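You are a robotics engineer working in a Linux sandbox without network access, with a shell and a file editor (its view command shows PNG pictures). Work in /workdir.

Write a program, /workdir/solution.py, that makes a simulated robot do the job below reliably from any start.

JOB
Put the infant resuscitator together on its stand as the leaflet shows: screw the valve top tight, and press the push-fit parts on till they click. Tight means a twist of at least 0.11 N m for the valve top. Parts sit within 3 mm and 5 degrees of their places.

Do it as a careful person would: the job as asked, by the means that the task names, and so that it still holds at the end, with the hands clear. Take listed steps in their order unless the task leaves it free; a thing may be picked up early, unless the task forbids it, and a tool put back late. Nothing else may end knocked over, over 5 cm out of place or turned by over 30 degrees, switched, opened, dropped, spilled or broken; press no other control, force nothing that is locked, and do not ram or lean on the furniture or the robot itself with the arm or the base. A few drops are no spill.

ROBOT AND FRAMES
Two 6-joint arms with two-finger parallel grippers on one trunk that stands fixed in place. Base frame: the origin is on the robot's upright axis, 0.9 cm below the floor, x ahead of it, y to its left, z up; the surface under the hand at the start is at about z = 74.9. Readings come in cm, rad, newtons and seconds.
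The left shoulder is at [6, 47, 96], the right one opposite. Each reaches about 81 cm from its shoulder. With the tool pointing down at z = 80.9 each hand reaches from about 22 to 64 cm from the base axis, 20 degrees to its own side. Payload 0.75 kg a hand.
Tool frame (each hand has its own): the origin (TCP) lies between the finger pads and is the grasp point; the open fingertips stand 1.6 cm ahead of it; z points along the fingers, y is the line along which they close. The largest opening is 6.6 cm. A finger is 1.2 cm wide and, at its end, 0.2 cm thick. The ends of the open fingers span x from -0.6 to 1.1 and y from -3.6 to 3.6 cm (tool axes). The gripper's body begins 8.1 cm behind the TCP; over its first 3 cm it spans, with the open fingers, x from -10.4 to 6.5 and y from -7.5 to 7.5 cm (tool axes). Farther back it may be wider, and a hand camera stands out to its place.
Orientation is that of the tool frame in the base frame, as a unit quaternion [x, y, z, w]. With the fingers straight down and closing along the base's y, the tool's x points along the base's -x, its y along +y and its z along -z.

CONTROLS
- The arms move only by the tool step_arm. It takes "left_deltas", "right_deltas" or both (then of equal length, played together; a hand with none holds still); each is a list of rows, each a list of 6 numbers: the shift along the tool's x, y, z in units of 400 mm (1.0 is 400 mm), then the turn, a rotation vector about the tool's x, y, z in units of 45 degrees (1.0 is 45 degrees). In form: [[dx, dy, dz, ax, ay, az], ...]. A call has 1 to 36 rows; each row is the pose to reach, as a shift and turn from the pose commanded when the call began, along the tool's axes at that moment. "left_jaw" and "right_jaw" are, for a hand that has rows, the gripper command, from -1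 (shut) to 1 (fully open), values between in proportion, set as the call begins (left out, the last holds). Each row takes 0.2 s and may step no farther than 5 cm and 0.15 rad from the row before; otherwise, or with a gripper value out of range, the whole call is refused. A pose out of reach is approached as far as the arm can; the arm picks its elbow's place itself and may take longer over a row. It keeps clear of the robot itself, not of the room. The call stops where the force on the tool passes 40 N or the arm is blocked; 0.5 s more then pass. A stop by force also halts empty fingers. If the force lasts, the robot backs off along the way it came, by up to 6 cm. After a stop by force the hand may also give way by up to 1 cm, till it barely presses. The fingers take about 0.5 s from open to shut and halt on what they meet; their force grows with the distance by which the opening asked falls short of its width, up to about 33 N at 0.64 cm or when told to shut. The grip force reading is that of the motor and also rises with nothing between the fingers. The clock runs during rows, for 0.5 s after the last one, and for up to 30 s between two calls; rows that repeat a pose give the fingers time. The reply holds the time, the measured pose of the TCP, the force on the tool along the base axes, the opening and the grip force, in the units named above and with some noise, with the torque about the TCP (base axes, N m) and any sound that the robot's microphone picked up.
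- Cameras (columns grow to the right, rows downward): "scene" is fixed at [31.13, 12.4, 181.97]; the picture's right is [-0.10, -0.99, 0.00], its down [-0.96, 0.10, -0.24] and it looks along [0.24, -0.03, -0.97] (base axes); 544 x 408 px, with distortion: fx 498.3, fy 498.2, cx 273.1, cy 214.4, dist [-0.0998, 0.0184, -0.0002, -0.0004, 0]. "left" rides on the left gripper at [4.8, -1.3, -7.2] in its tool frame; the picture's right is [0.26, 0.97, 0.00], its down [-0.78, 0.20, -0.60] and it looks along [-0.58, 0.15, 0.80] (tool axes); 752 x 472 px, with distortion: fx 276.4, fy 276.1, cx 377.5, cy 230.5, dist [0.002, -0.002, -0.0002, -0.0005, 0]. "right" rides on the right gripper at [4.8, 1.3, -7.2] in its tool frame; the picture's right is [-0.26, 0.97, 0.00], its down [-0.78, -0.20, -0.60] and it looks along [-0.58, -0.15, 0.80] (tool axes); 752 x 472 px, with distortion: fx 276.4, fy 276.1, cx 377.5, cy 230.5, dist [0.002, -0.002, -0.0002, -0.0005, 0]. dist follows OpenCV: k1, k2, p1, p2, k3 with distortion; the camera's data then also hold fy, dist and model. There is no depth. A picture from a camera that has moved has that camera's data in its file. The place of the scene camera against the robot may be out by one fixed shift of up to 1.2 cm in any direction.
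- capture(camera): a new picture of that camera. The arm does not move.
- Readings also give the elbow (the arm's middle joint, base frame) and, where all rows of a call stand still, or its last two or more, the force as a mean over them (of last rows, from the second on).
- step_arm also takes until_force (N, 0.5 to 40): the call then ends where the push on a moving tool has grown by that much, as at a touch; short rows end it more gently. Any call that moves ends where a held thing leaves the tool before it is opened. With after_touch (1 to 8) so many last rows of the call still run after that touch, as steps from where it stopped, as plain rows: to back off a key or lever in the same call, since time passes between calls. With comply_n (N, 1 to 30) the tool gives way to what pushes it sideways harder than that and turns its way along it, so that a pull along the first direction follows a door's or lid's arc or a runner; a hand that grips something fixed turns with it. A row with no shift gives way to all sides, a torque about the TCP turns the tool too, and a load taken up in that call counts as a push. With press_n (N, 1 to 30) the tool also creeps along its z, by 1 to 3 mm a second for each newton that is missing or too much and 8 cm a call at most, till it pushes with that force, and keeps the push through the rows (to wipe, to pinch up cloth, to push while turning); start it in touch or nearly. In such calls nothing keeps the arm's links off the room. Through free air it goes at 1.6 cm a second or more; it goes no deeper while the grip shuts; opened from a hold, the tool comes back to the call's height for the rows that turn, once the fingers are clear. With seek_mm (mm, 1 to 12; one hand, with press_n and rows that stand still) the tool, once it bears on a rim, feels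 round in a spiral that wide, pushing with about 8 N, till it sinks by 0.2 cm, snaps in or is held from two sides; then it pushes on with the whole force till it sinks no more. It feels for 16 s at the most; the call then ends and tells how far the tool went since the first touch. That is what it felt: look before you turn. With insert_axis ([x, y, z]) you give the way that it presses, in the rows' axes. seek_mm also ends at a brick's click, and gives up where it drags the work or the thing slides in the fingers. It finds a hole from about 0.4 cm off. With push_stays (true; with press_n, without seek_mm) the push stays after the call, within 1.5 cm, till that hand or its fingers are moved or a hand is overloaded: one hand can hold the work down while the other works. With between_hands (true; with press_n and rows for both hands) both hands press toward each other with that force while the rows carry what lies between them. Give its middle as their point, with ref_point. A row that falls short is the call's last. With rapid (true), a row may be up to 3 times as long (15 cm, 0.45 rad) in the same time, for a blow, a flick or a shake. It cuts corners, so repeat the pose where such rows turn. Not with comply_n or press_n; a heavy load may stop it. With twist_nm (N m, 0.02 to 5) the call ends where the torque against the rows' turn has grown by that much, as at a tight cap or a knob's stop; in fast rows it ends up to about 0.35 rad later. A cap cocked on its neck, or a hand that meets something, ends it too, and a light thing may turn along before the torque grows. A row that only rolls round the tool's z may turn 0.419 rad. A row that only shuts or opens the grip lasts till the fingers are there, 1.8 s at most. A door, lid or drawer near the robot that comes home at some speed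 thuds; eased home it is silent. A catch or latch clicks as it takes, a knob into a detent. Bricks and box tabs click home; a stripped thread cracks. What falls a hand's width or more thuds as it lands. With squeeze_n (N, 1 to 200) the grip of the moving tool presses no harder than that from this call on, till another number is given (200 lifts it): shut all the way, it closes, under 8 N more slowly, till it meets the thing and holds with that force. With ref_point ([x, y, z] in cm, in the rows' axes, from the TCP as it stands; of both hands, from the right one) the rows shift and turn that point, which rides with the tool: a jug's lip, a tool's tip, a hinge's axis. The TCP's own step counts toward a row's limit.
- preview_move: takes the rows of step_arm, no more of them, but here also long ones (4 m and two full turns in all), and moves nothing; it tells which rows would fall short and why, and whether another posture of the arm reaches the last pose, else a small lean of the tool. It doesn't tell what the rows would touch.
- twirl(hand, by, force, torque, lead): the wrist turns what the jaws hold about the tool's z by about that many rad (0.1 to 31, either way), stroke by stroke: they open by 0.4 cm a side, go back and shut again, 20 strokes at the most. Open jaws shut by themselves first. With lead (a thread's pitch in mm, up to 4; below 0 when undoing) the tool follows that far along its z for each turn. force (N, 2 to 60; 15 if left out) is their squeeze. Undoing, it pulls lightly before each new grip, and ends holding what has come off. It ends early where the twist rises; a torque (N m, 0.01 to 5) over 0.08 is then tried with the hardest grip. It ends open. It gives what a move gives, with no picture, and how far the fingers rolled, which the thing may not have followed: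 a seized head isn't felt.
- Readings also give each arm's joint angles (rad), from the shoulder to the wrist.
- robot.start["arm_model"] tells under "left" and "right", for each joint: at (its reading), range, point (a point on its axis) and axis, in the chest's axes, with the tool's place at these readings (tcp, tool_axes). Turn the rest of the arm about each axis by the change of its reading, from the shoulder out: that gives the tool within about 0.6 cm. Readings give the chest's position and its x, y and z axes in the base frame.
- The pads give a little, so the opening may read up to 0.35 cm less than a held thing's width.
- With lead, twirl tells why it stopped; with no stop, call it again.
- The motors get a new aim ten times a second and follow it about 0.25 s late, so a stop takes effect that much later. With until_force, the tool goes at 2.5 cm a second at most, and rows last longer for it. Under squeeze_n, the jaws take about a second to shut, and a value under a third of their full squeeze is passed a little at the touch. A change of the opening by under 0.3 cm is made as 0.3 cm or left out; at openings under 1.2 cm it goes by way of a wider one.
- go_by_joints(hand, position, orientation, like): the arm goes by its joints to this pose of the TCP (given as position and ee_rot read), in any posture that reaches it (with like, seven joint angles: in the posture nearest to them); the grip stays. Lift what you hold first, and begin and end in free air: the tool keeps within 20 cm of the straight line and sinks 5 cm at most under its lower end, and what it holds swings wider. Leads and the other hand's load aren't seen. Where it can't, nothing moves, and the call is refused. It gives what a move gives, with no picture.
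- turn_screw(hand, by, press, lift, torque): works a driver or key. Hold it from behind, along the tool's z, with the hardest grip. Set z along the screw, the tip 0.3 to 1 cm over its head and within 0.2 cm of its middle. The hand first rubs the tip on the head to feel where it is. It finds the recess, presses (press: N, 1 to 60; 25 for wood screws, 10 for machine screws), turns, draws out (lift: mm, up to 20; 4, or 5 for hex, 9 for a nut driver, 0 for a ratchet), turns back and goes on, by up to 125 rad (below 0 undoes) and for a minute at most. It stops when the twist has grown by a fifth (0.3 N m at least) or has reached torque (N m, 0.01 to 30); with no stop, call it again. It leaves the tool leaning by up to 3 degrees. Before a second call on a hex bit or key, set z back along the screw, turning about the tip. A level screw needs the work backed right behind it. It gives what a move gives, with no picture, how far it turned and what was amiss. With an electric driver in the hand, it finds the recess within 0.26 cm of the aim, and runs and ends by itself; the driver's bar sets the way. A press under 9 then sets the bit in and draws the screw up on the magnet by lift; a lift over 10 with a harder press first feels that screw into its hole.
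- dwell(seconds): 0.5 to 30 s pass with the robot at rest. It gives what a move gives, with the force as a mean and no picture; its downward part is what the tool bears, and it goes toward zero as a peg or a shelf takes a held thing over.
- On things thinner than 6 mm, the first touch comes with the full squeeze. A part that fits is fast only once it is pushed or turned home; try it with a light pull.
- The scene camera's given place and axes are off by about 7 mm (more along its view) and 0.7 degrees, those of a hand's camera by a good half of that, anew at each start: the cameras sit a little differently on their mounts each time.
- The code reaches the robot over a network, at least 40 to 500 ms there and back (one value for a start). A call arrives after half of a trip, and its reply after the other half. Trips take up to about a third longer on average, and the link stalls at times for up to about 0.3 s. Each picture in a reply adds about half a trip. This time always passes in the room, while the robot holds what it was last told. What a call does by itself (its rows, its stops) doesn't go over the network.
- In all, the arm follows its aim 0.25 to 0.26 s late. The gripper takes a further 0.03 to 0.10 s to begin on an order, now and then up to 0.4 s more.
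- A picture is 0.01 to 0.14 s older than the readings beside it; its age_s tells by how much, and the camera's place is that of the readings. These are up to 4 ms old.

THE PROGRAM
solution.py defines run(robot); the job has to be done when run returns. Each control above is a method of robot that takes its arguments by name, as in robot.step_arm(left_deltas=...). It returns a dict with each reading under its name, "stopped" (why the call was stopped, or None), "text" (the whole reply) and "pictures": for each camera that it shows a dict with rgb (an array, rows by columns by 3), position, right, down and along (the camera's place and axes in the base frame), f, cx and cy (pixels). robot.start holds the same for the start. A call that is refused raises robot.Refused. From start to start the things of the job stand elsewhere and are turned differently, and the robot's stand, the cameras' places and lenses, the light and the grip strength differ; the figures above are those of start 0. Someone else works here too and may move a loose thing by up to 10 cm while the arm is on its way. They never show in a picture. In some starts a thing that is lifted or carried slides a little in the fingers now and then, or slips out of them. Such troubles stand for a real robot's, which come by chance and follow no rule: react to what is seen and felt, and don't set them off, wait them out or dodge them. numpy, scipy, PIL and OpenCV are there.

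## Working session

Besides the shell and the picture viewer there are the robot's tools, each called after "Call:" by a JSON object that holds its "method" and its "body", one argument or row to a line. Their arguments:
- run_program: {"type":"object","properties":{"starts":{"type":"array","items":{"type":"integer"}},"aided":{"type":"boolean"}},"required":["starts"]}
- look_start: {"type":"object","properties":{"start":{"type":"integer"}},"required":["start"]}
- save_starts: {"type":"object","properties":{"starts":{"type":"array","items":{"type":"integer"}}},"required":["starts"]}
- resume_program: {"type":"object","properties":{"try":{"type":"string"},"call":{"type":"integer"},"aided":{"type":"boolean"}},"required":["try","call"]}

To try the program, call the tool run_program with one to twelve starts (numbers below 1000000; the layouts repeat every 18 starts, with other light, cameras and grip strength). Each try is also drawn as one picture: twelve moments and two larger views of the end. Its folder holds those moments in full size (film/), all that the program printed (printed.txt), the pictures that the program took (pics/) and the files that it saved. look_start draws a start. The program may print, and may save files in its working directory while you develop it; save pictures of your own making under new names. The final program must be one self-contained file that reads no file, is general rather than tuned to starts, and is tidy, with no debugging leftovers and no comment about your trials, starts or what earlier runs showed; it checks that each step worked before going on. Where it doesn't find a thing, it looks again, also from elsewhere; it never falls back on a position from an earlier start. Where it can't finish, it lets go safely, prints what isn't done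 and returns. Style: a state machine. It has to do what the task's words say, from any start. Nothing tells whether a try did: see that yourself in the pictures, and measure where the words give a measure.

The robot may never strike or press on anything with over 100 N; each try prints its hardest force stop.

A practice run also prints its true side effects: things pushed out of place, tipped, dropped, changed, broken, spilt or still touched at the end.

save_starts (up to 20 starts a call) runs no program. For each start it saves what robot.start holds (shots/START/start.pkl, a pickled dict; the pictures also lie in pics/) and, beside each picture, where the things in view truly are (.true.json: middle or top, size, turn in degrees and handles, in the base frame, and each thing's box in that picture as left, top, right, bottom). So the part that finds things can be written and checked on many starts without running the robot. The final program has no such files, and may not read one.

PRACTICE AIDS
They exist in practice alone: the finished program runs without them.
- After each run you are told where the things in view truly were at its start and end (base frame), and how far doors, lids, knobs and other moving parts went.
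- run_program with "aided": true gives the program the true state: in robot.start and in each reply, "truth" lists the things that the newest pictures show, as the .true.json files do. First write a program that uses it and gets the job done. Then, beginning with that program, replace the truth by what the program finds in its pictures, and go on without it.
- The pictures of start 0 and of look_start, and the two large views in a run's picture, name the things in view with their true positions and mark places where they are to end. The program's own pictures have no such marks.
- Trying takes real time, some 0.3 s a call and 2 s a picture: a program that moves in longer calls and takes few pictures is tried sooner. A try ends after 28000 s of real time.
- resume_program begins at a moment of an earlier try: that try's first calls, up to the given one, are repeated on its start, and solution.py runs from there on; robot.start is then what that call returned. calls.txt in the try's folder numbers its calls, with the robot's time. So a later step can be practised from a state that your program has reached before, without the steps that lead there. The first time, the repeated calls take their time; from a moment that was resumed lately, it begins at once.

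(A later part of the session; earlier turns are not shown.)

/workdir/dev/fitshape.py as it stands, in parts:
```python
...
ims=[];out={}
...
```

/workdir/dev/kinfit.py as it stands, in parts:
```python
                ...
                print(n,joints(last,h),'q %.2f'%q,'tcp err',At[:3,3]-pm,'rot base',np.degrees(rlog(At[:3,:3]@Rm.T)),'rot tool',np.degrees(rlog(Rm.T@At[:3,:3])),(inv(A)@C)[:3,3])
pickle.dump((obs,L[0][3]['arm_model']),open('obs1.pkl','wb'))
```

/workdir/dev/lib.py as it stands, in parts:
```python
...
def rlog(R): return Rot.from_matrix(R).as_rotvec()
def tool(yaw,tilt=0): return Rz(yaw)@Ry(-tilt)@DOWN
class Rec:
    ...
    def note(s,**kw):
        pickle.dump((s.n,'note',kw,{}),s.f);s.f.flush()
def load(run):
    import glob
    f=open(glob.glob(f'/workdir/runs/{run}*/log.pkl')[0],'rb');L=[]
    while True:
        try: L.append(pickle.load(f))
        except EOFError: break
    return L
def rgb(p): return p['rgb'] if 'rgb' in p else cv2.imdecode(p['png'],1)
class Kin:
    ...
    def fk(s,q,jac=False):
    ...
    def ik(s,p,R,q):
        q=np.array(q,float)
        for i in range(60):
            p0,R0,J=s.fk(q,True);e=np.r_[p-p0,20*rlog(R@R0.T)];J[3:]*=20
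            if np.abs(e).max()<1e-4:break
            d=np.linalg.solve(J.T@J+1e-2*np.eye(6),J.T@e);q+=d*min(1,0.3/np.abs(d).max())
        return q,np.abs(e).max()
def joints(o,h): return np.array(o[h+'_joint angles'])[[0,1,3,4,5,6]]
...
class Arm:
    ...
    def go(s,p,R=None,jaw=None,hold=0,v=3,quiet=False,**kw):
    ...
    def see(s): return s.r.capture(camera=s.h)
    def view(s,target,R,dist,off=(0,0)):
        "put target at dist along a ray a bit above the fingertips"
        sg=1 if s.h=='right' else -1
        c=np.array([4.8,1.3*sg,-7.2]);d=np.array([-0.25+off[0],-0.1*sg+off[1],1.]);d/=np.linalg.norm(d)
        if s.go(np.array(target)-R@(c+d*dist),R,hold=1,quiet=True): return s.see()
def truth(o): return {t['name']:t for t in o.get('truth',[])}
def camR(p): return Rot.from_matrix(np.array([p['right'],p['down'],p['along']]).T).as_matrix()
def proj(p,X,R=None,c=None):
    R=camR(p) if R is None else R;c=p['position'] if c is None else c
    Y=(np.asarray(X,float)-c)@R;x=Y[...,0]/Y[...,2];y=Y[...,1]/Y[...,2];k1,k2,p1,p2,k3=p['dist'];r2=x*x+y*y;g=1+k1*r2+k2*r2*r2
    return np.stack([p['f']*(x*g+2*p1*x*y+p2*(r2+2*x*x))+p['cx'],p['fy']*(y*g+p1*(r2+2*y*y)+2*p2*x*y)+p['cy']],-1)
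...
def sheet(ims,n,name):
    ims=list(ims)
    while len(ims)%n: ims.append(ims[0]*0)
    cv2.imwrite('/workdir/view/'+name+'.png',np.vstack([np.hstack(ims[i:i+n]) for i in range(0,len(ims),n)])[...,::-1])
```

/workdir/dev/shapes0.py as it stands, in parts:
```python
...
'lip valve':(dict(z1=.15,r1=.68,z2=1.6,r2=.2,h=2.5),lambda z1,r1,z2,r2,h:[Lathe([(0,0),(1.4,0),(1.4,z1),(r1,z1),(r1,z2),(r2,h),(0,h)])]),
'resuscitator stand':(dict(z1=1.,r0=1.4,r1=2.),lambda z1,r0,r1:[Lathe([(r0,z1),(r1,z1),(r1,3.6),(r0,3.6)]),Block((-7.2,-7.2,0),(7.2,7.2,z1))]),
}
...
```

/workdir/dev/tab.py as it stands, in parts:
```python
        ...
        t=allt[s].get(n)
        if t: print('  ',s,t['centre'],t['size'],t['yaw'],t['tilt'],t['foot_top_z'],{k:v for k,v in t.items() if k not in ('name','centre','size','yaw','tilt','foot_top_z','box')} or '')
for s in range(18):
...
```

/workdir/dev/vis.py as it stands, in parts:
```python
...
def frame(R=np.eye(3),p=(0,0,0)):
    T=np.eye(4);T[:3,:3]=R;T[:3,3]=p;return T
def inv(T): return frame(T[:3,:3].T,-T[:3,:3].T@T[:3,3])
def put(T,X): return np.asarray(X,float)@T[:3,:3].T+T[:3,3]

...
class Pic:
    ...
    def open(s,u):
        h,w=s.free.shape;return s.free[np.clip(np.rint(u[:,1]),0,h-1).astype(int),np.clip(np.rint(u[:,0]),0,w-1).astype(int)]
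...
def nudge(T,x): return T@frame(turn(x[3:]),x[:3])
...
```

```bash
cd /workdir/dev; cat > kinfit2.py <<'E'
from lib import *
from vis import *
from scipy.optimize import least_squares
obs,am=pickle.load(open('obs1.pkl','rb'))
K=Kin(am['right'],np.array([0,0,96.]))
O=[o for o in obs if o['h']=='right' and 'stand' in o['part']]
def grav(q):
    p,R,J=K.fk(q,True);c=R@np.array([-2.,0,-11]);Jc=J[:3]+np.cross(J[3:].T,c).T
    return -Jc[2]
def dq(x,o,mode):
    g=grav(o['q']);d=x[:6].copy()
    if 'g' in mode:d+=x[18:24]*g/np.array([1,40,30,9,9,2])
    if 's' in mode:d+=x[24:30]*np.sign(g)
    if 'b' in mode:d+=x[30:36]*np.tanh(o['dq']/0.01)
    return d
def res(x,mode,show=False):
    r=[]
    for o in O:
        p0,R0=K.fk(o['q']);p1,R1=K.fk(o['q']+dq(x,o,mode));C=frame(R1,p1)@inv(frame(R0,p0))@nudge(o['C'],x[6:12])
        W=nudge(o['W'],x[12:18]);D=inv(o['X'])@inv(C)@W;e=np.r_[put(D,[0,0,2])-[0,0,2],rlog(D[:3,:3])]
        r+=list(e/[.05,.05,.05,.003,.003,.003])
        if show:
            Ct=W@inv(o['X']);E=Ct@inv(C);J=K.fk(o['q'],True)[2];tw=np.r_[put(E,p1)-p1,rlog(E[:3,:3])]
            print(o['n'],tw[:3],np.degrees(tw[3:]),'dq',np.degrees(np.linalg.solve(J,tw)),'g',grav(o['q'])[3:],'mv',o['dq'])
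    return np.r_[r,x[:6]/.05,x[6:9]/.4,x[9:12]/.007,x[12:15]/.04,x[15:17]/1e-4,x[17]/.006,x[18:]/.02]
for mode in ('','g','gs','gb','gsb'):
    s=least_squares(res,np.zeros(36),args=(mode,),loss='soft_l1');x=s.x;r=s.fun[:6*len(O)].reshape(-1,6)
    print(mode,'rms',r.std(0)*[.05,.05,.05,.17,.17,.17],'\n off',np.degrees(x[:6]),'cam',x[6:9],np.degrees(x[9:12]),'g',np.degrees(x[18:24]),'s',np.degrees(x[24:30]),'b',np.degrees(x[30:]))
    if mode=='g':res(x,mode,True)
E
python3 kinfit2.py
```

```text
 rms [0.09 0.05 0.1  0.43 0.32 0.12] 
 off [ 0.44  0.81 -0.92 -1.8   1.67 -2.18] cam [ 0.41  0.18 -1.02] [0.4  0.12 0.01] g [0. 0. 0. 0. 0. 0.] s [0. 0. 0. 0. 0. 0.] b [0. 0. 0. 0. 0. 0.]
g rms [0.1  0.04 0.09 0.44 0.33 0.11] 
 off [ 0.31  1.46 -1.4  -1.78  1.64 -2.17] cam [ 0.41  0.24 -1.11] [ 0.47  0.1  -0.  ] g [ 0.   -0.34  0.26 -0.35 -0.27  0.19] s [0. 0. 0. 0. 0. 0.] b [0. 0. 0. 0. 0. 0.]
3 [ 0.4  -0.17  0.06] [ 0.36  0.76 -0.05] dq [-0.83  0.48 -0.88  0.81  0.64 -0.87] g [ 1.51  1.32 -0.01] mv [ 0.53  0.49 -0.5  -0.01  0.    0.53]
5 [ 0.05 -0.11  0.05] [0.53 0.28 0.1 ] dq [-0.37 -0.22  0.28  0.62 -0.23 -0.68] g [ 1.36  1.42 -0.01] mv [-0.05  0.12  0.13  0.   -0.25 -0.05]
7 [ 0.09  0.04 -0.06] [-0.23  0.2   0.09] dq [-0.03  0.42 -0.6  -0.03  0.49 -0.11] g [ 0.06  1.87 -0.01] mv [-0.    0.    0.03 -0.   -0.01 -0.78]
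9 [ 0.03  0.   -0.09] [-0.03 -0.16  0.06] dq [ 0.04  0.04  0.11 -0.15 -0.24  0.04] g [-1.25  1.16  0.03] mv [ 0.   -0.    0.02 -0.   -0.   -0.79]
11 [ 0.17 -0.16  0.02] [ 1.02  0.83 -0.12] dq [-0.82 -0.07  0.07  1.39 -0.13 -1.25] g [-1.78 -0.2   0.04] mv [-0.01 -0.01  0.01  0.   -0.01 -0.79]
13 [ 0.17 -0.11 -0.02] [ 0.72  1.06 -0.22] dq [-0.76  0.27 -0.44  1.34  0.43 -1.07] g [-1.22 -1.61  0.04] mv [-0.01 -0.    0.    0.    0.   -0.8 ]
15 [0.39 0.31 0.16] [-0.92  0.93  0.1 ] dq [ 0.01  2.1  -3.76 -0.09  2.96 -0.11] g [-1.23 -1.72  0.04] mv [-0.05 -0.04 -0.26  0.    0.3  -0.05]
17 [-0.04 -0.11 -0.21] [ 0.35 -0.31  0.02] dq [-0.08 -0.45  1.11  0.04 -1.12 -0.1 ] g [-1.38  1.21  0.02] mv [ 0.04 -0.13  0.2   0.   -0.07  1.61]
19 [ 0.12  0.06 -0.2 ] [-0.21 -0.06 -0.03] dq [ 0.03  0.4  -0.22 -0.19 -0.06  0.09] g [ 0.1   1.85 -0.01] mv [ 0.05  0.   -0.01  0.    0.01  0.84]
21 [ 0.15  0.21 -0.25] [-0.39 -0.02  0.01] dq [ 0.17  0.74 -0.63 -0.28  0.16  0.14] g [ 0.14  1.78 -0.02] mv [ 0.02 -0.08 -0.12  0.    0.21  0.02]
23 [ 0.1  -0.01  0.04] [ 0.1   0.21 -0.03] dq [-0.18  0.21 -0.43  0.22  0.29 -0.17] g [ 2.04 -0.1  -0.01] mv [-0.    0.22 -0.13  0.   -0.11  1.56]
25 [-0.02  0.05 -0.02] [-0.12  0.06  0.1 ] dq [ 0.08  0.14 -0.21 -0.05  0.2  -0.01] g [1.93 0.02 0.  ] mv [-0.05  0.04  0.25  0.   -0.3  -0.04]
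27 [ 0.    0.03 -0.1 ] [-0.14  0.16 -0.03] dq [ 0.02  0.26 -0.25  0.01  0.21  0.04] g [ 1.4  -1.39  0.01] mv [-0.01  0.    0.02  0.   -0.02  0.77]
29 [ 0.18 -0.    0.15] [ 0.16  0.43 -0.05] dq [-0.34  0.1  -0.6   0.43  0.33 -0.59] g [ 5.18 -2.18 -0.  ] mv [ 0.34  0.09 -0.19 -0.42  0.26 -0.37]
31 [ 0.   -0.21  0.11] [0.68 0.31 0.14] dq [-0.42 -0.72  0.75  0.56 -0.81 -0.56] g [ 4.34  0.85 -0.04] mv [-0.   -0.38  0.66 -0.09 -0.56 -0.58]
33 [-0.19  0.15  0.09] [-0.72  0.   -0.32] dq [ 0.8   0.03 -0.44 -1.77  0.97  2.32] g [ 0.15  5.52 -0.02] mv [-0.29 -0.23  0.3   0.47 -0.38 -1.34]
35 [-0.17  0.02  0.11] [-0.43  0.05  0.08] dq [ 0.31 -0.27  0.   -0.66  0.25  0.74] g [-4.25  1.02 -0.01] mv [-0.34  0.14 -0.22  0.53  0.36 -1.44]
37 [0.06 0.08 0.08] [-0.29  0.3   0.05] dq [ 0.11  0.39 -0.84 -0.17  0.72  0.43] g [-5.04 -2.36 -0.  ] mv [-0.04  0.39 -0.63 -0.09  0.55 -0.62]
39 [ 0.25 -0.06 -0.08] [0.17 0.33 0.12] dq [-0.43  0.12 -0.15  0.28 -0.23 -0.6 ] g [ 1.84 -0.74 -0.  ] mv [ 0.64 -0.05  0.06 -0.84 -0.03  0.82]
41 [ 0.11 -0.08  0.02] [ 0.14  0.37 -0.01] dq [-0.25  0.29 -0.66  0.24  0.4  -0.35] g [ 1.2  -1.6  -0.01] mv [-0.11  0.53 -0.97  0.14  0.66  0.49]
43 [-0.03 -0.24  0.06] [ 0.53  0.16 -0.08] dq [-0.26 -7.01 13.76  1.63 -6.83  2.22] g [ 1.14 -1.56 -0.02] mv [-0.01  0.05 -0.11  0.01  0.06  0.03]
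177 [-0.05 -0.03  0.06] [ 0.6   0.   -0.01] dq [-0.16 -0.39  0.59  0.49 -0.62 -0.39] g [ 1.67  0.67 -0.  ] mv [ 0.63  0.44 -0.8  -0.75  0.08  3.48]
180 [0.1  0.05 0.04] [0.06 0.22 0.  ] dq [-0.17  0.05 -0.3   0.32  0.04 -0.48] g [ 5.26 -2.77  0.03] mv [ 0.33  0.04  0.19 -0.75 -0.14  0.78]
183 [-0.17 -0.03  0.01] [ 0.26 -0.06  0.17] dq [ 0.04 -0.26  0.52  0.56 -0.49 -0.58] g [ 0.06  5.51 -0.01] mv [-0.33 -0.18  0.39  0.69 -0.77 -1.9 ]
186 [-0.01  0.01 -0.01] [ 0.03 -0.16  0.02] dq [ 0.05 -0.14  0.26 -0.07 -0.26  0.05] g [ 0.05 -1.21 -0.01] mv [-0.    0.68 -1.16  0.01  1.25 -0.01]
189 [-0.02  0.04 -0.01] [-0.26 -0.08 -0.15] dq [ 0.15  0.09 -0.16 -0.27  0.19  0.43] g [-1.57  0.45  0.04] mv [-0.01 -0.33  0.67 -0.01 -0.7  -1.23]
192 [-0.14  0.09 -0.1 ] [ 0.42  0.12 -0.04] dq [ 0.02  0.04  0.38  0.68 -0.21 -0.58] g [-5.23 -2.7  -0.03] mv [-0.32  0.04  0.18  0.75 -0.14 -0.77]
gs rms [0.1  0.04 0.09 0.44 0.33 0.1 ] 
 off [ 0.31  1.25 -1.21 -1.78  1.63 -2.17] cam [ 0.41  0.24 -1.12] [0.47 0.1  0.  ] g [ 0.   -0.32  0.27 -0.31 -0.22  0.07] s [ 0.    0.19 -0.18 -0.01 -0.01  0.02] b [0. 0. 0. 0. 0. 0.]
gb rms [0.09 0.06 0.08 0.44 0.32 0.11] 
 off [ 0.29  1.43 -1.59 -1.78  1.58 -2.16] cam [ 0.41  0.27 -1.15] [ 0.43  0.11 -0.  ] g [ 0.   -0.26  0.49 -0.28 -0.32  0.19] s [-0.  0.  0.  0. -0.  0.] b [-0.05 -0.02  0.04 -0.01  0.05 -0.02]
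gsb rms [0.09 0.05 0.08 0.44 0.31 0.11] 
 off [ 0.3   1.21 -1.44 -1.79  1.56 -2.16] cam [ 0.41  0.27 -1.15] [ 0.43  0.11 -0.  ] g [-0.   -0.24  0.58 -0.29 -0.14  0.06] s [-0.    0.18 -0.21  0.01 -0.05  0.02] b [-0.05 -0.02  0.05 -0.01  0.07 -0.02]
```

```bash
cd /workdir/dev; cat > ba.py <<'E'
from lib import *
from vis import *
from scipy.optimize import least_squares
import sys
h=sys.argv[1]
mask=pickle.load(open('mask1.pkl','rb'));O=[]
sift=cv2.SIFT_create(1500,contrastThreshold=0.02)
for run in ('004','005'):
    L=load(run);last=prev=L[0][3]
    for n,name,kw,o in L:
        if name=='step_arm':prev=last;last=o
        if name=='capture' and h in o['pictures'] and n<(130 if run=='004' else 272):
            p=o['pictures'][h];g=cv2.cvtColor(rgb(p),cv2.COLOR_RGB2GRAY);k,d=sift.detectAndCompute(g,(cv2.dilate(mask[h].astype(np.uint8),np.ones((15,15)))==0).astype(np.uint8))
            ok=np.array([a.size<6 for a in k]);u=np.array([a.pt for a in k])[ok];d=d[ok]
            r=cv2.undistortPoints(u[:,None],np.array([[p['f'],0,p['cx']],[0,p['fy'],p['cy']],[0,0,1]]),p['dist'])[:,0]
            O.append(dict(n=n,C=frame(camR(p),p['position']),q=joints(last,h),dq=joints(last,h)-joints(prev,h),r=np.c_[r,np.ones(len(r))],d=d))
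K=Kin(L[0][3]['arm_model'][h],np.array([0,0,96.]))
bf=cv2.BFMatcher();I=[];Jx=[];A=[];B=[]
for i,a in enumerate(O):
    for j,b in enumerate(O[:i]):
        if a['C'][:3,2]@b['C'][:3,2]<0.5:continue
        m=[(x.queryIdx,x.trainIdx) for x,y in bf.knnMatch(a['d'],b['d'],2) if x.distance<.65*y.distance]
        if len(m)<8:continue
        m=np.array(m);I+=[i]*len(m);Jx+=[j]*len(m);A+=list(a['r'][m[:,0]]);B+=list(b['r'][m[:,1]])
I,Jx,A,B=map(np.array,(I,Jx,A,B));print(len(O),len(I))
def grav(q):
    p,R,J=K.fk(q,True);c=R@np.array([-2.,0,-11]);Jc=J[:3]+np.cross(J[3:].T,c).T
    return -Jc[2]
for o in O:o['g']=grav(o['q']);p0,R0=K.fk(o['q']);o['E']=inv(frame(R0,p0))@o['C']
def cams(x,mode):
    C=[]
    for o in O:
        d=x[:6].copy()
        if 'g' in mode:d+=x[12:18]*o['g']/np.array([1,40,30,9,9,2])
        if 's' in mode:d+=x[18:24]*np.tanh(o['g']/.5)
        if 'b' in mode:d+=x[24:30]*np.tanh(o['dq']/0.01)
        p1,R1=K.fk(o['q']+d);C.append(frame(R1,p1)@nudge(o['E'],x[6:12]))
    return np.array(C)
def epi(C,s=0):
    a=np.einsum('nij,nj->ni',C[I,:3,:3],A*[1,1,1+s]);b=np.einsum('nij,nj->ni',C[Jx,:3,:3],B*[1,1,1+s]);t=C[I,:3,3]-C[Jx,:3,3]
    na=np.einsum('nji,nj->ni',C[I,:3,:3],np.cross(t,b));nb=np.einsum('nji,nj->ni',C[Jx,:3,:3],np.cross(t,a))
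    return 276*(a*np.cross(t,b)).sum(1)/np.sqrt((na[:,:2]**2).sum(1)+(nb[:,:2]**2).sum(1)+1e-9)
def res(x,mode): return np.r_[epi(cams(x,mode),x[30]*('f' in mode)),x[:6]/.05,x[6:9]/.4,x[9:12]/.007,x[12:]/.02]
x0=np.zeros(31)
for fs in (8,3,1): x0=least_squares(res,x0,args=('',),loss='cauchy',f_scale=fs,x_scale='jac',max_nfev=15).x
ok=np.abs(epi(cams(x0,'')))<3;I,Jx,A,B=I[ok],Jx[ok],A[ok],B[ok];print(ok.mean())
for mode in ('','f','g','s','b','gs','gsb'):
    s=least_squares(res,x0,args=(mode,),loss='soft_l1',f_scale=.3,x_scale='jac',max_nfev=15);x=s.x
    print(mode,'med px %.3f'%np.median(np.abs(s.fun[:len(I)])),'off',np.degrees(x[:6]),'cam',x[6:9],np.degrees(x[9:12]),'g',np.degrees(x[12:18]),'s',np.degrees(x[18:24]),'b',np.degrees(x[24:30]),round(x[30],4))
E
time python3 ba.py right; python3 ba.py left
```

```text
67 11775
0.5868365180467091
 med px 0.294 off [ 0.    0.46 -0.95 -2.09  1.66 -2.27] cam [ 0.44 -0.08 -0.84] [ 0.22  0.2  -0.38] g [0. 0. 0. 0. 0. 0.] s [0. 0. 0. 0. 0. 0.] b [0. 0. 0. 0. 0. 0.] 0.0
f med px 0.294 off [-0.    0.46 -0.95 -2.09  1.66 -2.29] cam [ 0.45 -0.08 -0.86] [ 0.21  0.19 -0.36] g [0. 0. 0. 0. 0. 0.] s [0. 0. 0. 0. 0. 0.] b [0. 0. 0. 0. 0. 0.] 0.0005
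g med px 0.263 off [ 0.    0.64 -0.68 -2.04  1.64 -2.11] cam [ 0.43 -0.08 -0.88] [ 0.24  0.23 -0.42] g [ 0.   -0.15 -0.44 -0.14  0.01 -0.03] s [0. 0. 0. 0. 0. 0.] b [0. 0. 0. 0. 0. 0.] 0.0
s med px 0.289 off [-0.    0.25 -0.72 -2.09  1.67 -2.47] cam [ 0.47 -0.1  -0.85] [ 0.18  0.08 -0.2 ] g [ 0. -0. -0.  0.  0. -0.] s [-0.    0.04 -0.09  0.04 -0.03 -0.08] b [0. 0. 0. 0. 0. 0.] 0.0
b med px 0.294 off [-0.01  0.45 -0.94 -2.08  1.66 -2.37] cam [ 0.46 -0.08 -0.84] [ 0.22  0.14 -0.29] g [-0.  0. -0. -0. -0.  0.] s [ 0. -0. -0. -0.  0.  0.] b [-0.    0.    0.    0.01  0.   -0.  ] 0.0
gs med px 0.247 off [ 0.    0.62 -0.66 -2.04  1.6  -2.33] cam [ 0.47 -0.12 -0.84] [ 0.2   0.09 -0.24] g [-0.   -0.23 -0.25 -0.18  0.06  2.27] s [-0.    0.08 -0.09  0.07 -0.02 -1.26] b [0. 0. 0. 0. 0. 0.] 0.0
gsb med px 0.249 off [-5.07  0.66 -0.6  -2.03  1.58 -2.2 ] cam [ 0.47 -0.11 -0.86] [ 0.21  0.16 -0.33] g [-0.   -0.24 -0.32 -0.25  0.05  1.59] s [-0.    0.06 -0.09  0.08 -0.02 -0.88] b [-0.  0.  0. -0. -0.  0.] 0.0
23 1539
0.6738141650422352
 med px 0.189 off [-0.   -0.11  0.19  0.55  0.66  1.13] cam [ 0.25  0.21 -0.19] [-0.18 -0.15 -0.19] g [0. 0. 0. 0. 0. 0.] s [0. 0. 0. 0. 0. 0.] b [0. 0. 0. 0. 0. 0.] 0.0
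f med px 0.189 off [ 0.   -0.11  0.19  0.55  0.65  1.11] cam [ 0.25  0.2  -0.23] [-0.22 -0.16 -0.2 ] g [0. 0. 0. 0. 0. 0.] s [0. 0. 0. 0. 0. 0.] b [0. 0. 0. 0. 0. 0.] 0.0011
g med px 0.189 off [-0.   -0.15  0.27  0.55  0.62  1.18] cam [ 0.26  0.14 -0.03] [-0.23 -0.15 -0.16] g [-0.    0.03 -0.01  0.15  0.16 -0.08] s [0. 0. 0. 0. 0. 0.] b [0. 0. 0. 0. 0. 0.] 0.0
s med px 0.186 off [ 0.   -0.09  0.18  0.55  0.64  1.13] cam [ 0.25  0.21 -0.18] [-0.18 -0.15 -0.18] g [-0.  0. -0.  0. -0.  0.] s [ 0.   -0.01  0.03  0.01 -0.    0.14] b [0. 0. 0. 0. 0. 0.] 0.0
b med px 0.187 off [ 0.   -0.09  0.21  0.56  0.61  1.16] cam [ 0.21  0.13 -0.16] [-0.16 -0.16 -0.15] g [ 0. -0. -0. -0. -0.  0.] s [ 0.  0. -0. -0. -0. -0.] b [-0.07 -0.02 -0.04 -0.02 -0.03 -0.09] 0.0
gs med px 0.189 off [ 0.   -0.24  0.31  0.56  0.62  1.18] cam [ 0.25  0.14 -0.04] [-0.17 -0.15 -0.15] g [-0.    0.09 -0.05  0.18  0.14 -0.02] s [ 0.   -0.04  0.05 -0.05 -0.01 -0.09] b [0. 0. 0. 0. 0. 0.] 0.0
gsb med px 0.182 off [-0.   -0.39  0.35  0.56  0.64  1.16] cam [ 0.22  0.14 -0.11] [-0.17 -0.15 -0.17] g [ 0.    0.17 -0.11  0.09  0.08 -0.05] s [-0.   -0.06  0.05 -0.07  0.03 -0.25] b [-0.05 -0.01 -0.03 -0.07 -0.03 -0.15] 0.0
real	0m33.851s
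user	0m39.889s
sys	0m1.470s
```

```bash
cd /workdir/dev
cat > fric.py <<'E'
from lib import *
import matplotlib; matplotlib.use('Agg'); import matplotlib.pyplot as plt
E
python3 fric.py; cat > plot.py <<'E'
import numpy as np,cv2
COL=[(200,0,0),(0,0,220),(0,150,0),(200,0,200),(0,150,150),(0,0,0)]
def panel(series,title='',w=500,h=260,line=True):
    im=np.full((h,w,3),255,np.uint8);X=np.concatenate([s[0] for s in series]);Y=np.concatenate([s[1] for s in series])
    x0,x1,y0,y1=X.min(),X.max()+1e-9,Y.min(),Y.max()+1e-9
    f=lambda x,y:np.c_[50+(np.asarray(x)-x0)/(x1-x0)*(w-60),h-22-(np.asarray(y)-y0)/(y1-y0)*(h-40)].astype(np.int32)
    for t in np.linspace(0,1,5):
        y=y0+t*(y1-y0);p=f([x0,x1],[y,y]);cv2.line(im,tuple(p[0]),tuple(p[1]),(220,)*3);cv2.putText(im,'%.3g'%y,(0,p[0,1]+4),0,.4,(0,0,0))
        x=x0+t*(x1-x0);p=f([x,x],[y0,y1]);cv2.line(im,tuple(p[0]),tuple(p[1]),(220,)*3);cv2.putText(im,'%.3g'%x,(p[0,0]-25,h-6),0,.4,(0,0,0))
    for k,s in enumerate(series):
        p=f(*s)
        if line:cv2.polylines(im,[p],False,COL[k%6],1,cv2.LINE_AA)
        for a in p:cv2.circle(im,tuple(a),2,COL[k%6],-1)
    cv2.putText(im,title,(60,13),0,.45,(0,0,0));return im
E
cat > fric.py <<'E'
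from lib import *
from plot import *
L=load('005');h='right';K=Kin(L[0][3]['arm_model'][h],np.array([0,0,96.]));Q=[];QC=[];N=[];TAU=[]
for n,name,kw,o in L:
    if name=='note' and kw.get('hand')==h:cmd=kw
    if (name=='step_arm' and h+'_deltas' in kw or name=='dwell') and n<273:
        q=joints(o,h);Q.append(q);QC.append(K.ik(cmd['p'],cmd['R'],q)[0]);N.append(n);J=K.fk(q,True)[2];TAU.append(J.T@np.r_[np.array(o[h+'_ft_force'])/100,o[h+'_torque']])
Q,QC,N,TAU=map(np.array,(Q,QC,N,TAU));ims=[];f=(N>=194)&(N<270);E=(QC-Q)*1000
for i in range(6):
    ims.append(panel([(N[f],(QC[f,i]-QC[f,i][0])*1000),(N[f],(Q[f,i]-QC[f,i][0])*1000)],f'j{i} cmd red, read blue mrad',h=200))
    ims.append(panel([(np.clip(np.diff(Q[:,i]),-.05,.05),E[1:,i])],'err vs move',line=False,h=200))
    ims.append(panel([(E[:,i],TAU[:,i])],'J^T F vs err',line=False,h=200));print(i,np.polyfit(E[:,i]/1000,TAU[:,i],1))
sheet(ims,3,'a')
E
python3 fric.py
```

```text
0 [-36.95   0.02]
1 [-70.15   0.4 ]
2 [-240.02    1.09]
3 [8.42 0.04]
4 [78.09  0.39]
5 [2.99 0.  ]Traceback (most recent call last):
  File "/workdir/dev/fric.py", line 2, in <module>
    import matplotlib; matplotlib.use('Agg'); import matplotlib.pyplot as plt
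    ^^^^^^^^^^^^^^^^^
ModuleNotFoundError: No module named 'matplotlib'
```

View /workdir/view/a.png

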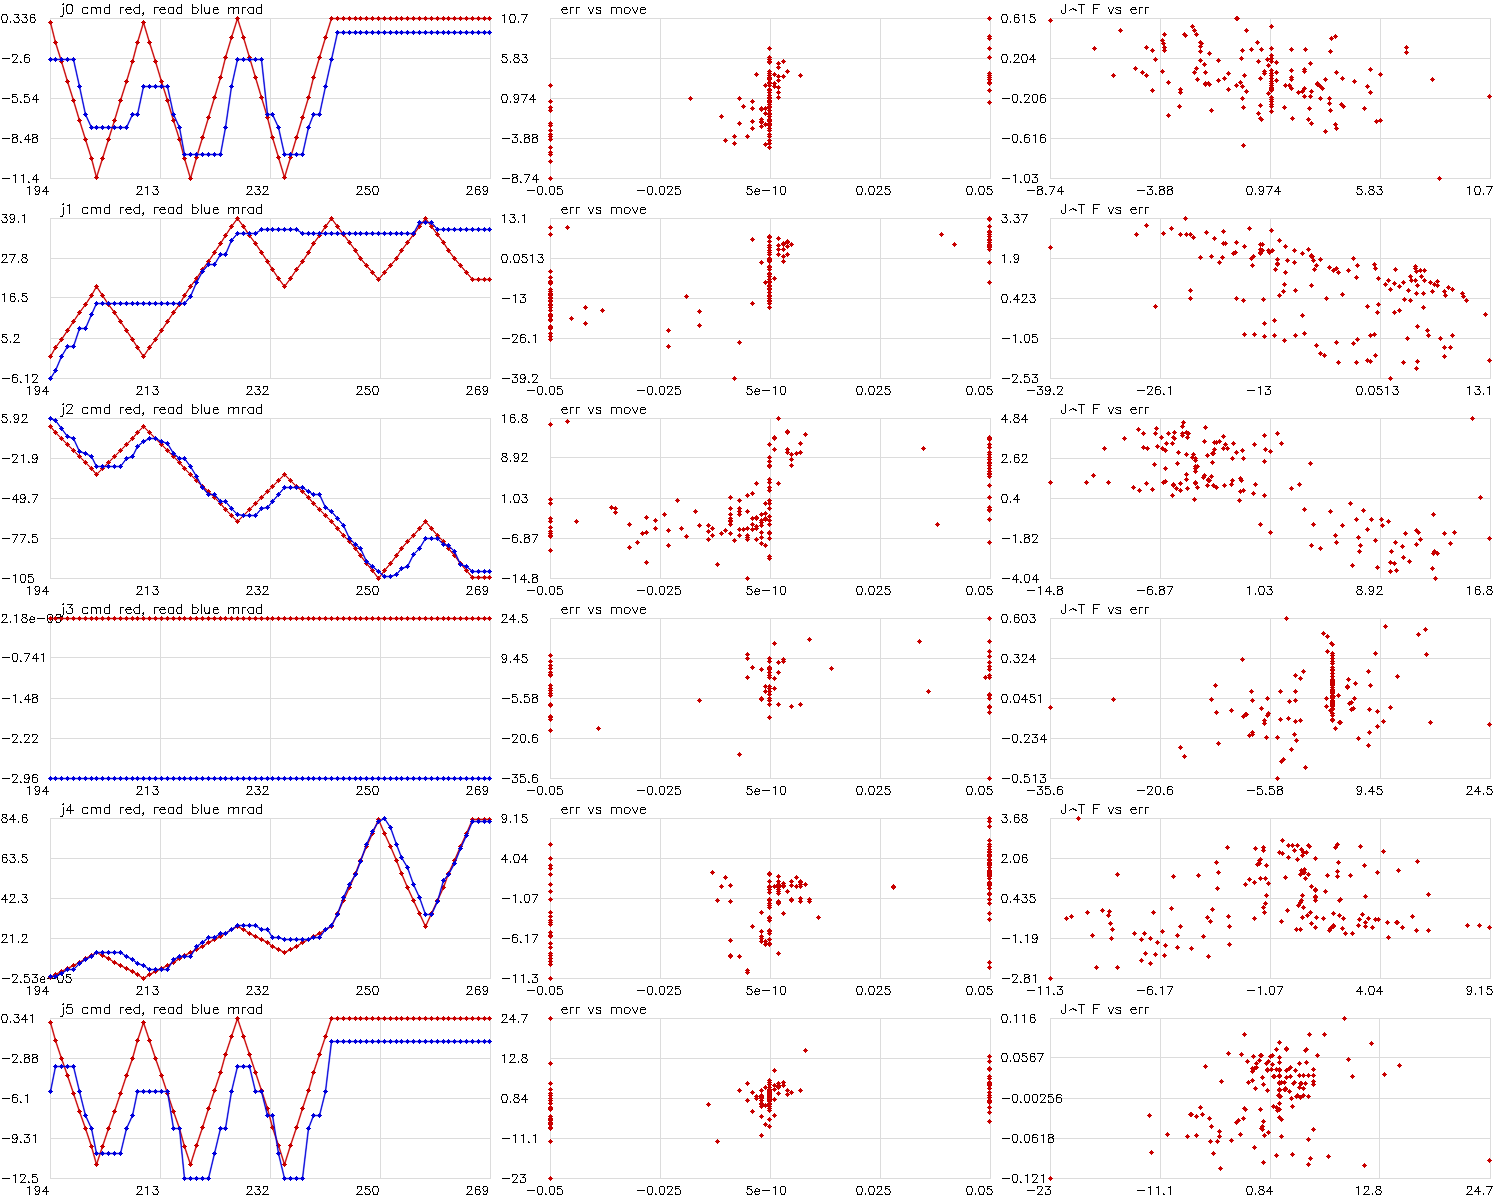

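```bash
cd /workdir/dev
cat > ortho.py <<'E'
from lib import *
import json
ims=[]
for s in range(18):
    d=pickle.load(open(f'../shots/{s}/start.pkl','rb'));T={}
    for c in ['scene','left','right']:
        for t in json.load(open(f'../shots/{s}/pics/000_{c}.true.json'))['things']:T[t['name']]=t
    z=T['resuscitator stand']['foot_top_z'][0];k=3.2
    Y,X=np.meshgrid(60-np.arange(400)/k,85-np.arange(240)/k);p=d['pictures']['scene']
    im=cv2.remap(p['rgb'],proj(p,np.dstack([X,Y,X*0+z])).astype(np.float32),None,cv2.INTER_LINEAR)
    f=lambda x,y:(int((60-y)*k),int((85-x)*k))
    for y in (47,-47):
        cv2.circle(im,f(6,y),int(55*k),(255,0,0));cv2.circle(im,f(6,y),int(68*k),(255,160,0))
    for n,t in T.items():
        if 'tray' not in n and 'leaf' not in n and 'size' in t:cv2.circle(im,f(*t['centre'][:2]),int(t['size'][0]/2*k),(255,0,255))
    cv2.putText(im,str(s),(5,20),0,.7,(0,0,255),2);ims.append(im)
sheet(ims,4,'a')
E
python3 ortho.py
```

```text
(no output)
```

View /workdir/view/a.png

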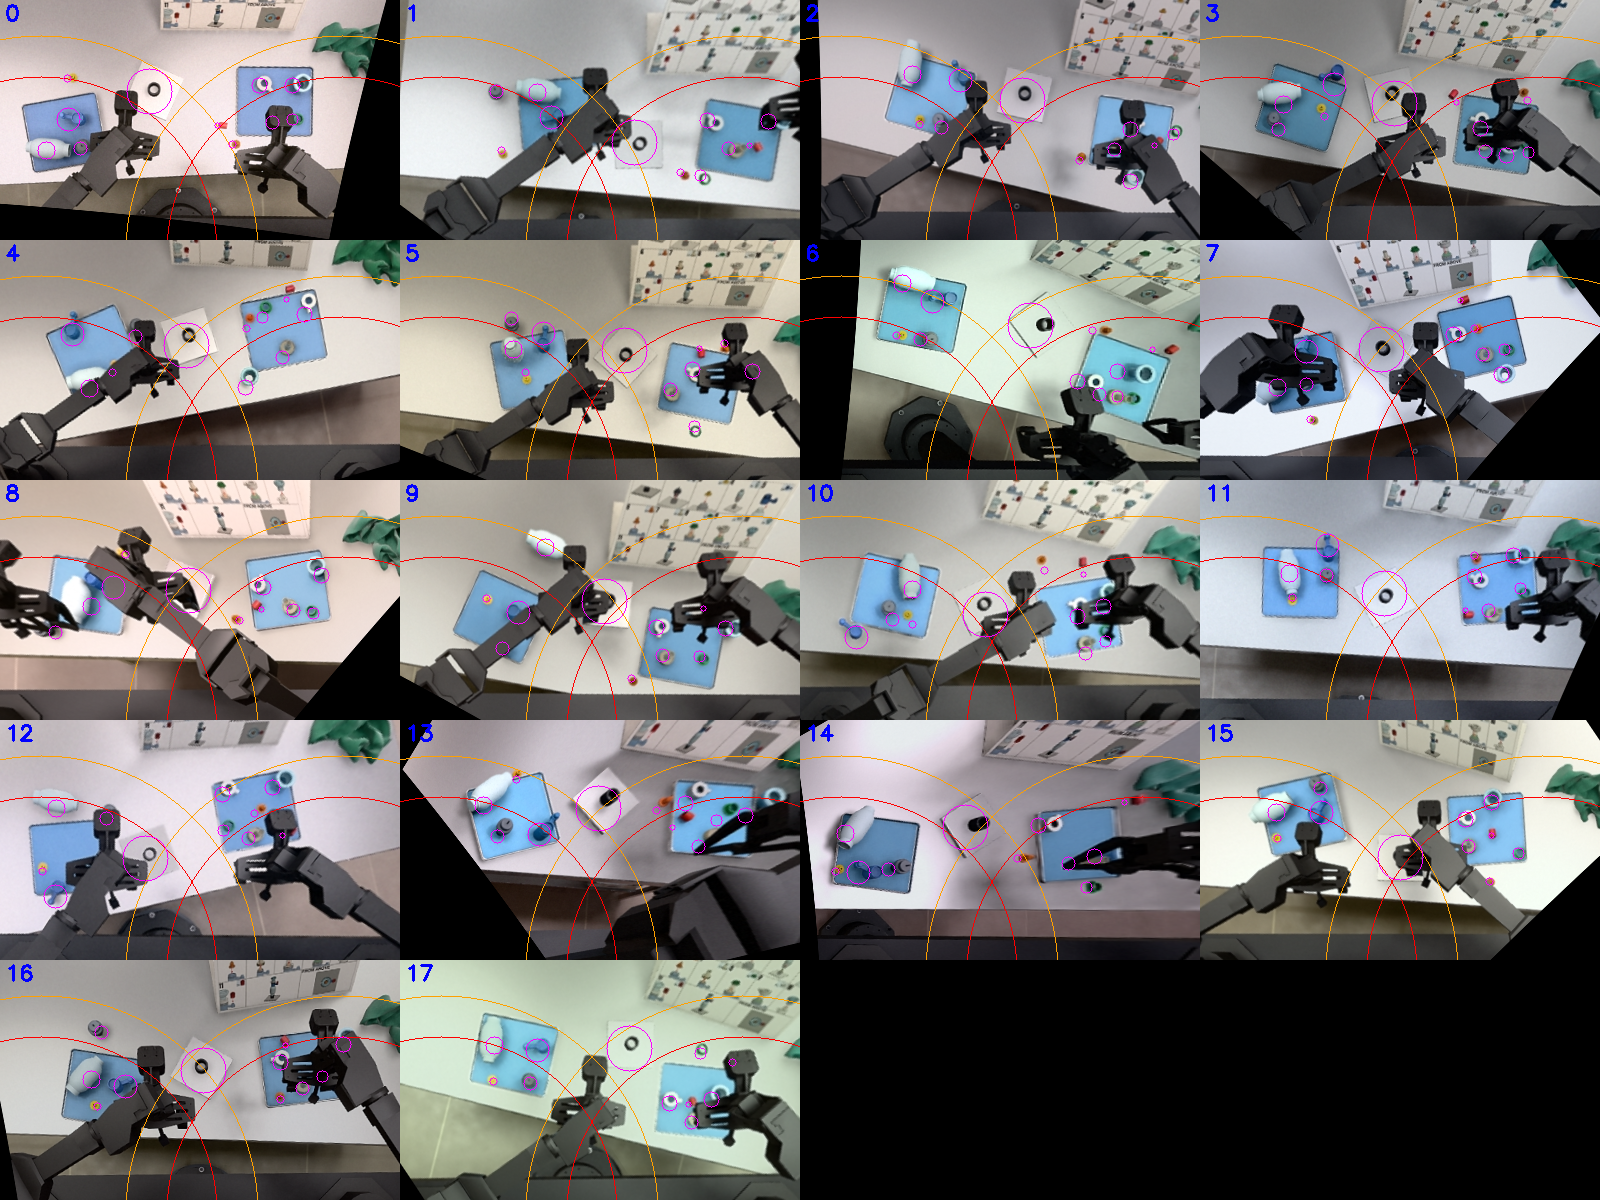

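```bash
cd /workdir && cat > solution.py <<'E'
import sys; sys.path.insert(0,'/workdir/dev')
from lib import *
def extra(o): return [l for l in o['text'].split('\n') if not l.startswith(('left_','right_','chest','time','right joints','left joints'))]
def run(robot):
    robot=Rec(robot)
    r=Arm(robot,'right');l=Arm(robot,'left')
    T=truth(robot.start);S=np.array(T['resuscitator stand']['centre'])
    l.go([42,12,95],tool(-45,10));l.go([44,-2,83],tool(-20,5))
    robot.note(part='fingers')
    for j in (1,.6,.2,-.2,-.6,-.85,-1,1):
        l.go(l.p,jaw=j,hold=3);l.see()
    l.go([42,12,95],tool(-45,10))
    r.go([42,-12,95],tool(45,10));r.go([44,-8,83],tool(20,0))
    for j in (1,.6,.2,-.2,-.6,-.85,-1,1):
        r.go(r.p,jaw=j,hold=3,quiet=True);r.see()
    robot.note(part='other')
    P=np.array([34,-6,92.]);r.go(P,tool(0,0))
    l.go([36,12,95],tool(-70,30))
    l.view(P+[0,0,4],tool(-90,65),21,off=(-.25,0))
    for yaw,j in ((0,-1),(45,-1),(90,-1),(90,0),(90,1),(45,1),(0,1),(-45,1),(-90,1),(-90,-1)):
        r.go(P,tool(yaw),jaw=j,hold=3,quiet=True);l.see()
    l.go([36,25,100],tool(-60,20))
    r.go(P,tool(30,20),jaw=1)
    robot.note(part='drag')
    r.go(S+[0,0,7]);r.see()
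    r.go(S+[0,0,1.3],v=1);r.see()
    r.go(r.p,jaw=-1,hold=4);r.see()
    r.go([43,-6,r.p[2]],tool(75,20),v=0.6,hold=3);print(truth(r.see())['resuscitator stand'])
    r.go(r.p,jaw=1,hold=4)
    r.go(r.p+[0,0,6],v=0.5,hold=3)
    r.go(r.p+[-3,-4,0],tool(45,0),jaw=-1)
    p0=r.p.copy();R0=r.R
    o=r.go(r.p+[0,0,-10],v=.4,until_force=15);print(extra(o))
    for k in range(2):o=r.go(r.p,hold=2);print(o['right_position'])
    o=r.go(r.p+[0,0,3]);print(o['right_position'])
    o=robot.go_by_joints(hand='right',position=list(p0),orientation=list(Rot.from_matrix(R0).as_quat()));print(o['right_position'],p0,extra(o));r.p=p0
    r.go(r.p+[0,0,-4],v=.5)
    for k in range(12):
        o=r.go(r.p+[0,0,-.6]);print(extra(o))
        if o['stopped']:break
    r.go(r.p,hold=2)
    r.go(r.p+[0,0,10])
E
```

```text
(no output)
```

Call:
{"method": "run_program", "body": {
  "starts": [17],
  "aided": true
}}

```text
start 17: the program ran to its end; ended at 109 s after 90 calls; force stops 1, the hardest at 47 N; side effects: none; picture: runs/006_start17/film.png
truly, at the start (base frame, cm): resuscitator stand middle [57.4, -11.7, 75.0], turned -92.0 degrees; intake housing middle [46.4, 19.3, 77.0], turned -8.0 degrees; intake disc middle [47.1, 30.8, 74.6], turned 102.0 degrees; lip valve middle [52.9, -44.0, 74.5], turned -44.0 degrees; membrane ring middle [55.8, -33.9, 73.7], turned -116.0 degrees; resuscitator bag middle [58.4, 30.5, 77.1], turned -98.0 degrees; valve body middle [56.8, 17.1, 76.0], turned 93.0 degrees; valve top middle [34.3, -31.1, 76.5], turned -97.0 degrees; exhaust diverter middle [40.3, -24.1, 74.8], turned 81.0 degrees; face mask middle [41.5, -37.4, 76.0], turned -45.0 degrees; pressure limiter middle [39.8, -30.1, 75.0], turned 20.0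 degrees; valve parts tray middle [39.8, -31.8, 73.9], turned -97.0 degrees; bag parts tray middle [54.6, 24.0, 73.9], turned -103.0 degrees
truly, at the end (base frame, cm): resuscitator stand middle [51.8, -10.0, 75.0], turned -89.0 degrees; intake housing middle [46.4, 19.3, 77.0], turned -8.0 degrees; intake disc middle [47.1, 30.8, 74.6], turned 102.0 degrees; lip valve middle [52.9, -44.0, 74.5], turned -44.0 degrees; membrane ring middle [55.8, -33.9, 73.7], turned -116.0 degrees; resuscitator bag middle [58.4, 30.5, 77.1], turned -98.0 degrees; valve body middle [56.8, 17.1, 76.0], turned 93.0 degrees; valve top middle [34.3, -31.1, 76.5], turned -97.0 degrees; exhaust diverter middle [40.3, -24.1, 74.8], turned 81.0 degrees; face mask middle [41.5, -37.4, 76.0], turned -45.0 degrees; pressure limiter middle [39.8, -30.1, 75.0], turned 20.0 degrees; valve parts tray middle [39.8, -31.8, 73.9], turned -97.0 degrees; bag parts tray middle [54.6, 24.0, 73.9], turned -103.0 degrees; resuscitator leaflet middle [73.7, -39.0, 86.5], turned -109.0 degrees
, as far along as the tool got [-2.6, -2.4, -1.5] 0.0 []
['stops so far: 1', "stopped in row 20 (right hand): the force on the tool changed by as much as was asked; the commanded pose now lies on the row's line, as far along as the tool got"]
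75 right cmd [ 40.  -10.   72.3] err [ 7.69 -5.49  3.87] [  0.31  -0.74 -18.87] None [2.0, 2.3, -2.2] 0.0 []
[47.69, -15.49, 76.17]
76 right cmd [ 40.  -10.   72.3] err [ 7.69 -5.49  3.87] [  0.31  -0.74 -18.87] None [2.4, 1.8, -1.1] 0.0 []
[47.69, -15.49, 76.17]
77 right cmd [ 40.  -10.   75.3] err [ 7.35 -5.76  2.67] [ -0.62  -0.01 -18.87] None [5.4, 3.2, -6.1] 0.0 []
[47.35, -15.76, 77.97]
[39.41, -10.02, 80.53] [ 40.  -10.   82.3] ['stops so far: 1']
79 right cmd [ 40.  -10.   78.3] err [-0.11 -0.17 -0.2 ] [-0.39  0.34 -0.23] None [2.4, 2.2, 4.4] 0.0 []
80 right cmd [ 40.  -10.   77.7] err [-0.09 -0.17 -0.23] [-0.54  0.4  -0.23] None [2.4, 2.1, 5.0] 0.0 []
['stops so far: 1']
81 right cmd [ 40.  -10.   77.1] err [-0.07 -0.17 -0.27] [-0.39  0.34 -0.23] None [1.9, 2.4, 4.4] 0.0 []
['stops so far: 1']
82 right cmd [ 40.  -10.   76.5] err [-0.09 -0.19 -0.23] [-0.39  0.34 -0.08] None [2.9, 2.2, 3.3] 0.0 []
['stops so far: 1']
83 right cmd [ 40.  -10.   75.9] err [-0.12 -0.21 -0.28] [-0.54  0.4  -0.08] None [0.6, 2.7, 3.0] 0.0 []
['stops so far: 1']
84 right cmd [ 40.  -10.   75.3] err [-0.11 -0.19 -0.27] [-0.39  0.34 -0.08] None [2.7, 1.8, 4.0] 0.0 []
['stops so far: 1']
85 right cmd [ 40.  -10.   74.7] err [-0.12 -0.18  0.28] [-0.39  0.34 -0.08] None [-2.3, -3.1, 14.5] 0.0 []
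['stops so far: 1']
86 right cmd [ 40.  -10.   74.1] err [-0.1  -0.18  0.88] [-0.24  0.27 -0.08] None [-7.6, -7.8, 25.9] 0.0 []
['stops so far: 1']
87 right cmd [ 40.  -10.   73.5] err [-0.09 -0.17  1.47] [-0.24  0.27 -0.08] None [-12.9, -15.2, 34.0] 0.0 []
['stops so far: 1']
88 right cmd [ 40.  -10.   72.9] err [ 0.08 -0.31  2.12] [-0.28  0.38 -0.08] stopped in row 1 (right hand): the force on the tool passed its limit at 47 N (the readings are from after the stop); the commanded pose is now the measured one [-3.4, -4.7, 0.2] 0.0 []
['stops so far: 2, the hardest at 47 N', 'stopped in row 1 (right hand): the force on the tool passed its limit at 47 N (the readings are from after the stop); the commanded pose is now the measured one']
89 right cmd [ 40.  -10.   72.9] err [ 0.06 -0.31  2.12] [-0.28  0.38 -0.08] None [-3.4, -4.1, 1.8] 0.0 []
90 right cmd [ 40.  -10.   82.9] err [-0.23 -0.52  0.77] [-1.21  1.11 -0.08] None [0.9, -0.3, -7.0] 0.0 []
```

```bash
cd /workdir/dev; head -28 ../runs/006_start17/printed.txt | cut -c1-260 | tail -n +3; python3 -c "
from lib import *
L=load('006');V={};part=0
for n,name,kw,o in L:
    if name=='note' and 'part' in kw: part=kw['part']
    if name=='capture': V.setdefault(part,[]).append((255*(rgb(list(o['pictures'].values())[0])/255)**.55).astype(np.uint8))
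sheet([i[::-1,::-1][120:,176:576] for i in V['other']]+[i[100:452,176:576] for i in V['fingers'][8:15:2]+V['drag'][1:2]],5,'a')
"
```

```text
2 left cmd [42. 12. 95.] err [ 0.13  0.02 -0.82] [0.41 0.65 0.29] None [13.0, -12.8, -0.1] 6.6 []
4 left cmd [42. 12. 95.] err [ 0.12  0.02 -0.82] [0.41 0.65 0.29] None [8.7, -8.3, -1.3] 5.29 []
6 left cmd [42. 12. 95.] err [ 0.12  0.02 -0.82] [0.41 0.65 0.29] None [8.1, -7.6, -2.9] 4.0 []
8 left cmd [42. 12. 95.] err [ 0.12  0.02 -0.82] [0.41 0.65 0.29] None [8.4, -8.0, -2.4] 2.6 []
10 left cmd [42. 12. 95.] err [ 0.12  0.02 -0.82] [0.41 0.65 0.29] None [8.8, -8.0, -1.6] 1.31 []
12 left cmd [42. 12. 95.] err [ 0.12  0.02 -0.82] [0.41 0.65 0.29] None [7.1, -7.9, -3.2] 0.39 []
14 left cmd [42. 12. 95.] err [ 0.12  0.02 -0.82] [0.41 0.65 0.29] None [7.3, -8.2, -1.5] 0.0 []
16 left cmd [42. 12. 95.] err [ 0.12  0.02 -0.82] [0.41 0.65 0.29] None [7.8, -7.6, -2.5] 6.6 []
18 left cmd [42. 12. 95.] err [ 0.12  0.02 -0.82] [0.41 0.65 0.29] None [7.7, -8.7, -3.3] 6.6 []
19 right cmd [ 42. -12.  95.] err [-0.12 -0.53  0.12] [-0.69  0.42 -0.33] None [-8.8, -9.4, -0.6] 6.6 []
20 right cmd [44. -8. 83.] err [ 0.11 -0.37  0.11] [-0.05 -0.36  0.04] None [-12.6, -12.8, 0.2] 6.6 []
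37 right cmd [34. -6. 92.] err [ 0.24  0.1  -0.97] [-0.92  0.34  0.46] None [10.0, 14.8, -2.5] 6.6 []
38 left cmd [36. 12. 95.] err [ 0.04 -0.1  -0.42] [0.3  0.4  0.15] None [9.1, -8.4, -1.1] 6.6 []
61 left cmd [ 36.  25. 100.] err [-0.43 -0.02 -0.8 ] [-0.4   1.22 -0.01] None [0.1, -1.3, -7.3] 6.6 []
62 right cmd [34. -6. 92.] err [ 0.13  0.05 -0.83] [-1.36  0.2  -0.09] None [6.8, 13.5, -1.3] 6.58 []
63 right cmd [ 57.4 -11.7  82. ] err [-0.09 -0.26  0.  ] [-0.23  0.16 -0.26] None [-15.9, -10.8, 1.4] 6.58 []
65 right cmd [ 57.4 -11.7  76.3] err [ 0.05 -0.04  0.21] [-0.2   0.26  0.12] None [-6.5, -4.8, 4.9] 6.58 []
67 right cmd [ 57.4 -11.7  76.3] err [ 0.71 -0.88  0.23] [-0.27  0.03 -0.5 ] None [-14.1, -12.5, 4.4] 4.03 []
69 right cmd [43.  -6.  76.3] err [ 8.38 -6.56  0.11] [ -0.16  -0.06 -19.08] stopped in row 23 (right hand): the arm was blocked; the commanded pose is now the measured one [-0.4, -0.5, 1.6] 3.5 []
{'name': 'resuscitator stand', 'centre': [51.8, -10.1, 75.0], 'size': [14.4, 14.4, 3.6], 'yaw': -90.0, 'tilt': 0, 'foot_top_z': [73.2, 76.8]}
71 right cmd [43.  -6.  76.3] err [ 8.72 -6.74  0.28] [  0.03  -0.49 -19.14] None [-1.6, -1.2, 0.1] 6.6 []
72 right cmd [43.  -6.  82.3] err [ 8.28 -7.04 -1.21] [ -1.02   0.44 -18.91] None [1.6, 0.9, -8.1] 6.6 []
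73 right cmd [ 40.  -10.   82.3] err [ 7.54 -5.65  0.36] [  0.4   -0.96 -18.87] None [-11.7, -9.5, 0.9] 0.0 []
74 right cmd [ 40.  -10.   72.3] err [ 7.71 -5.48  3.87] [  0.31  -0.74 -18.87] stopped in row 20 (right hand): the force on the tool changed by as much as was asked; the commanded pose now lies on the row's line, as far along as the tool got [-2.6, -2.4, -1.5
['stops so far: 1', "stopped in row 20 (right hand): the force on the tool changed by as much as was asked; the commanded pose now lies on the row's line, as far along as the tool got"]
75 right cmd [ 40.  -10.   72.3] err [ 7.69 -5.49  3.87] [  0.31  -0.74 -18.87] None [2.0, 2.3, -2.2] 0.0 []
```

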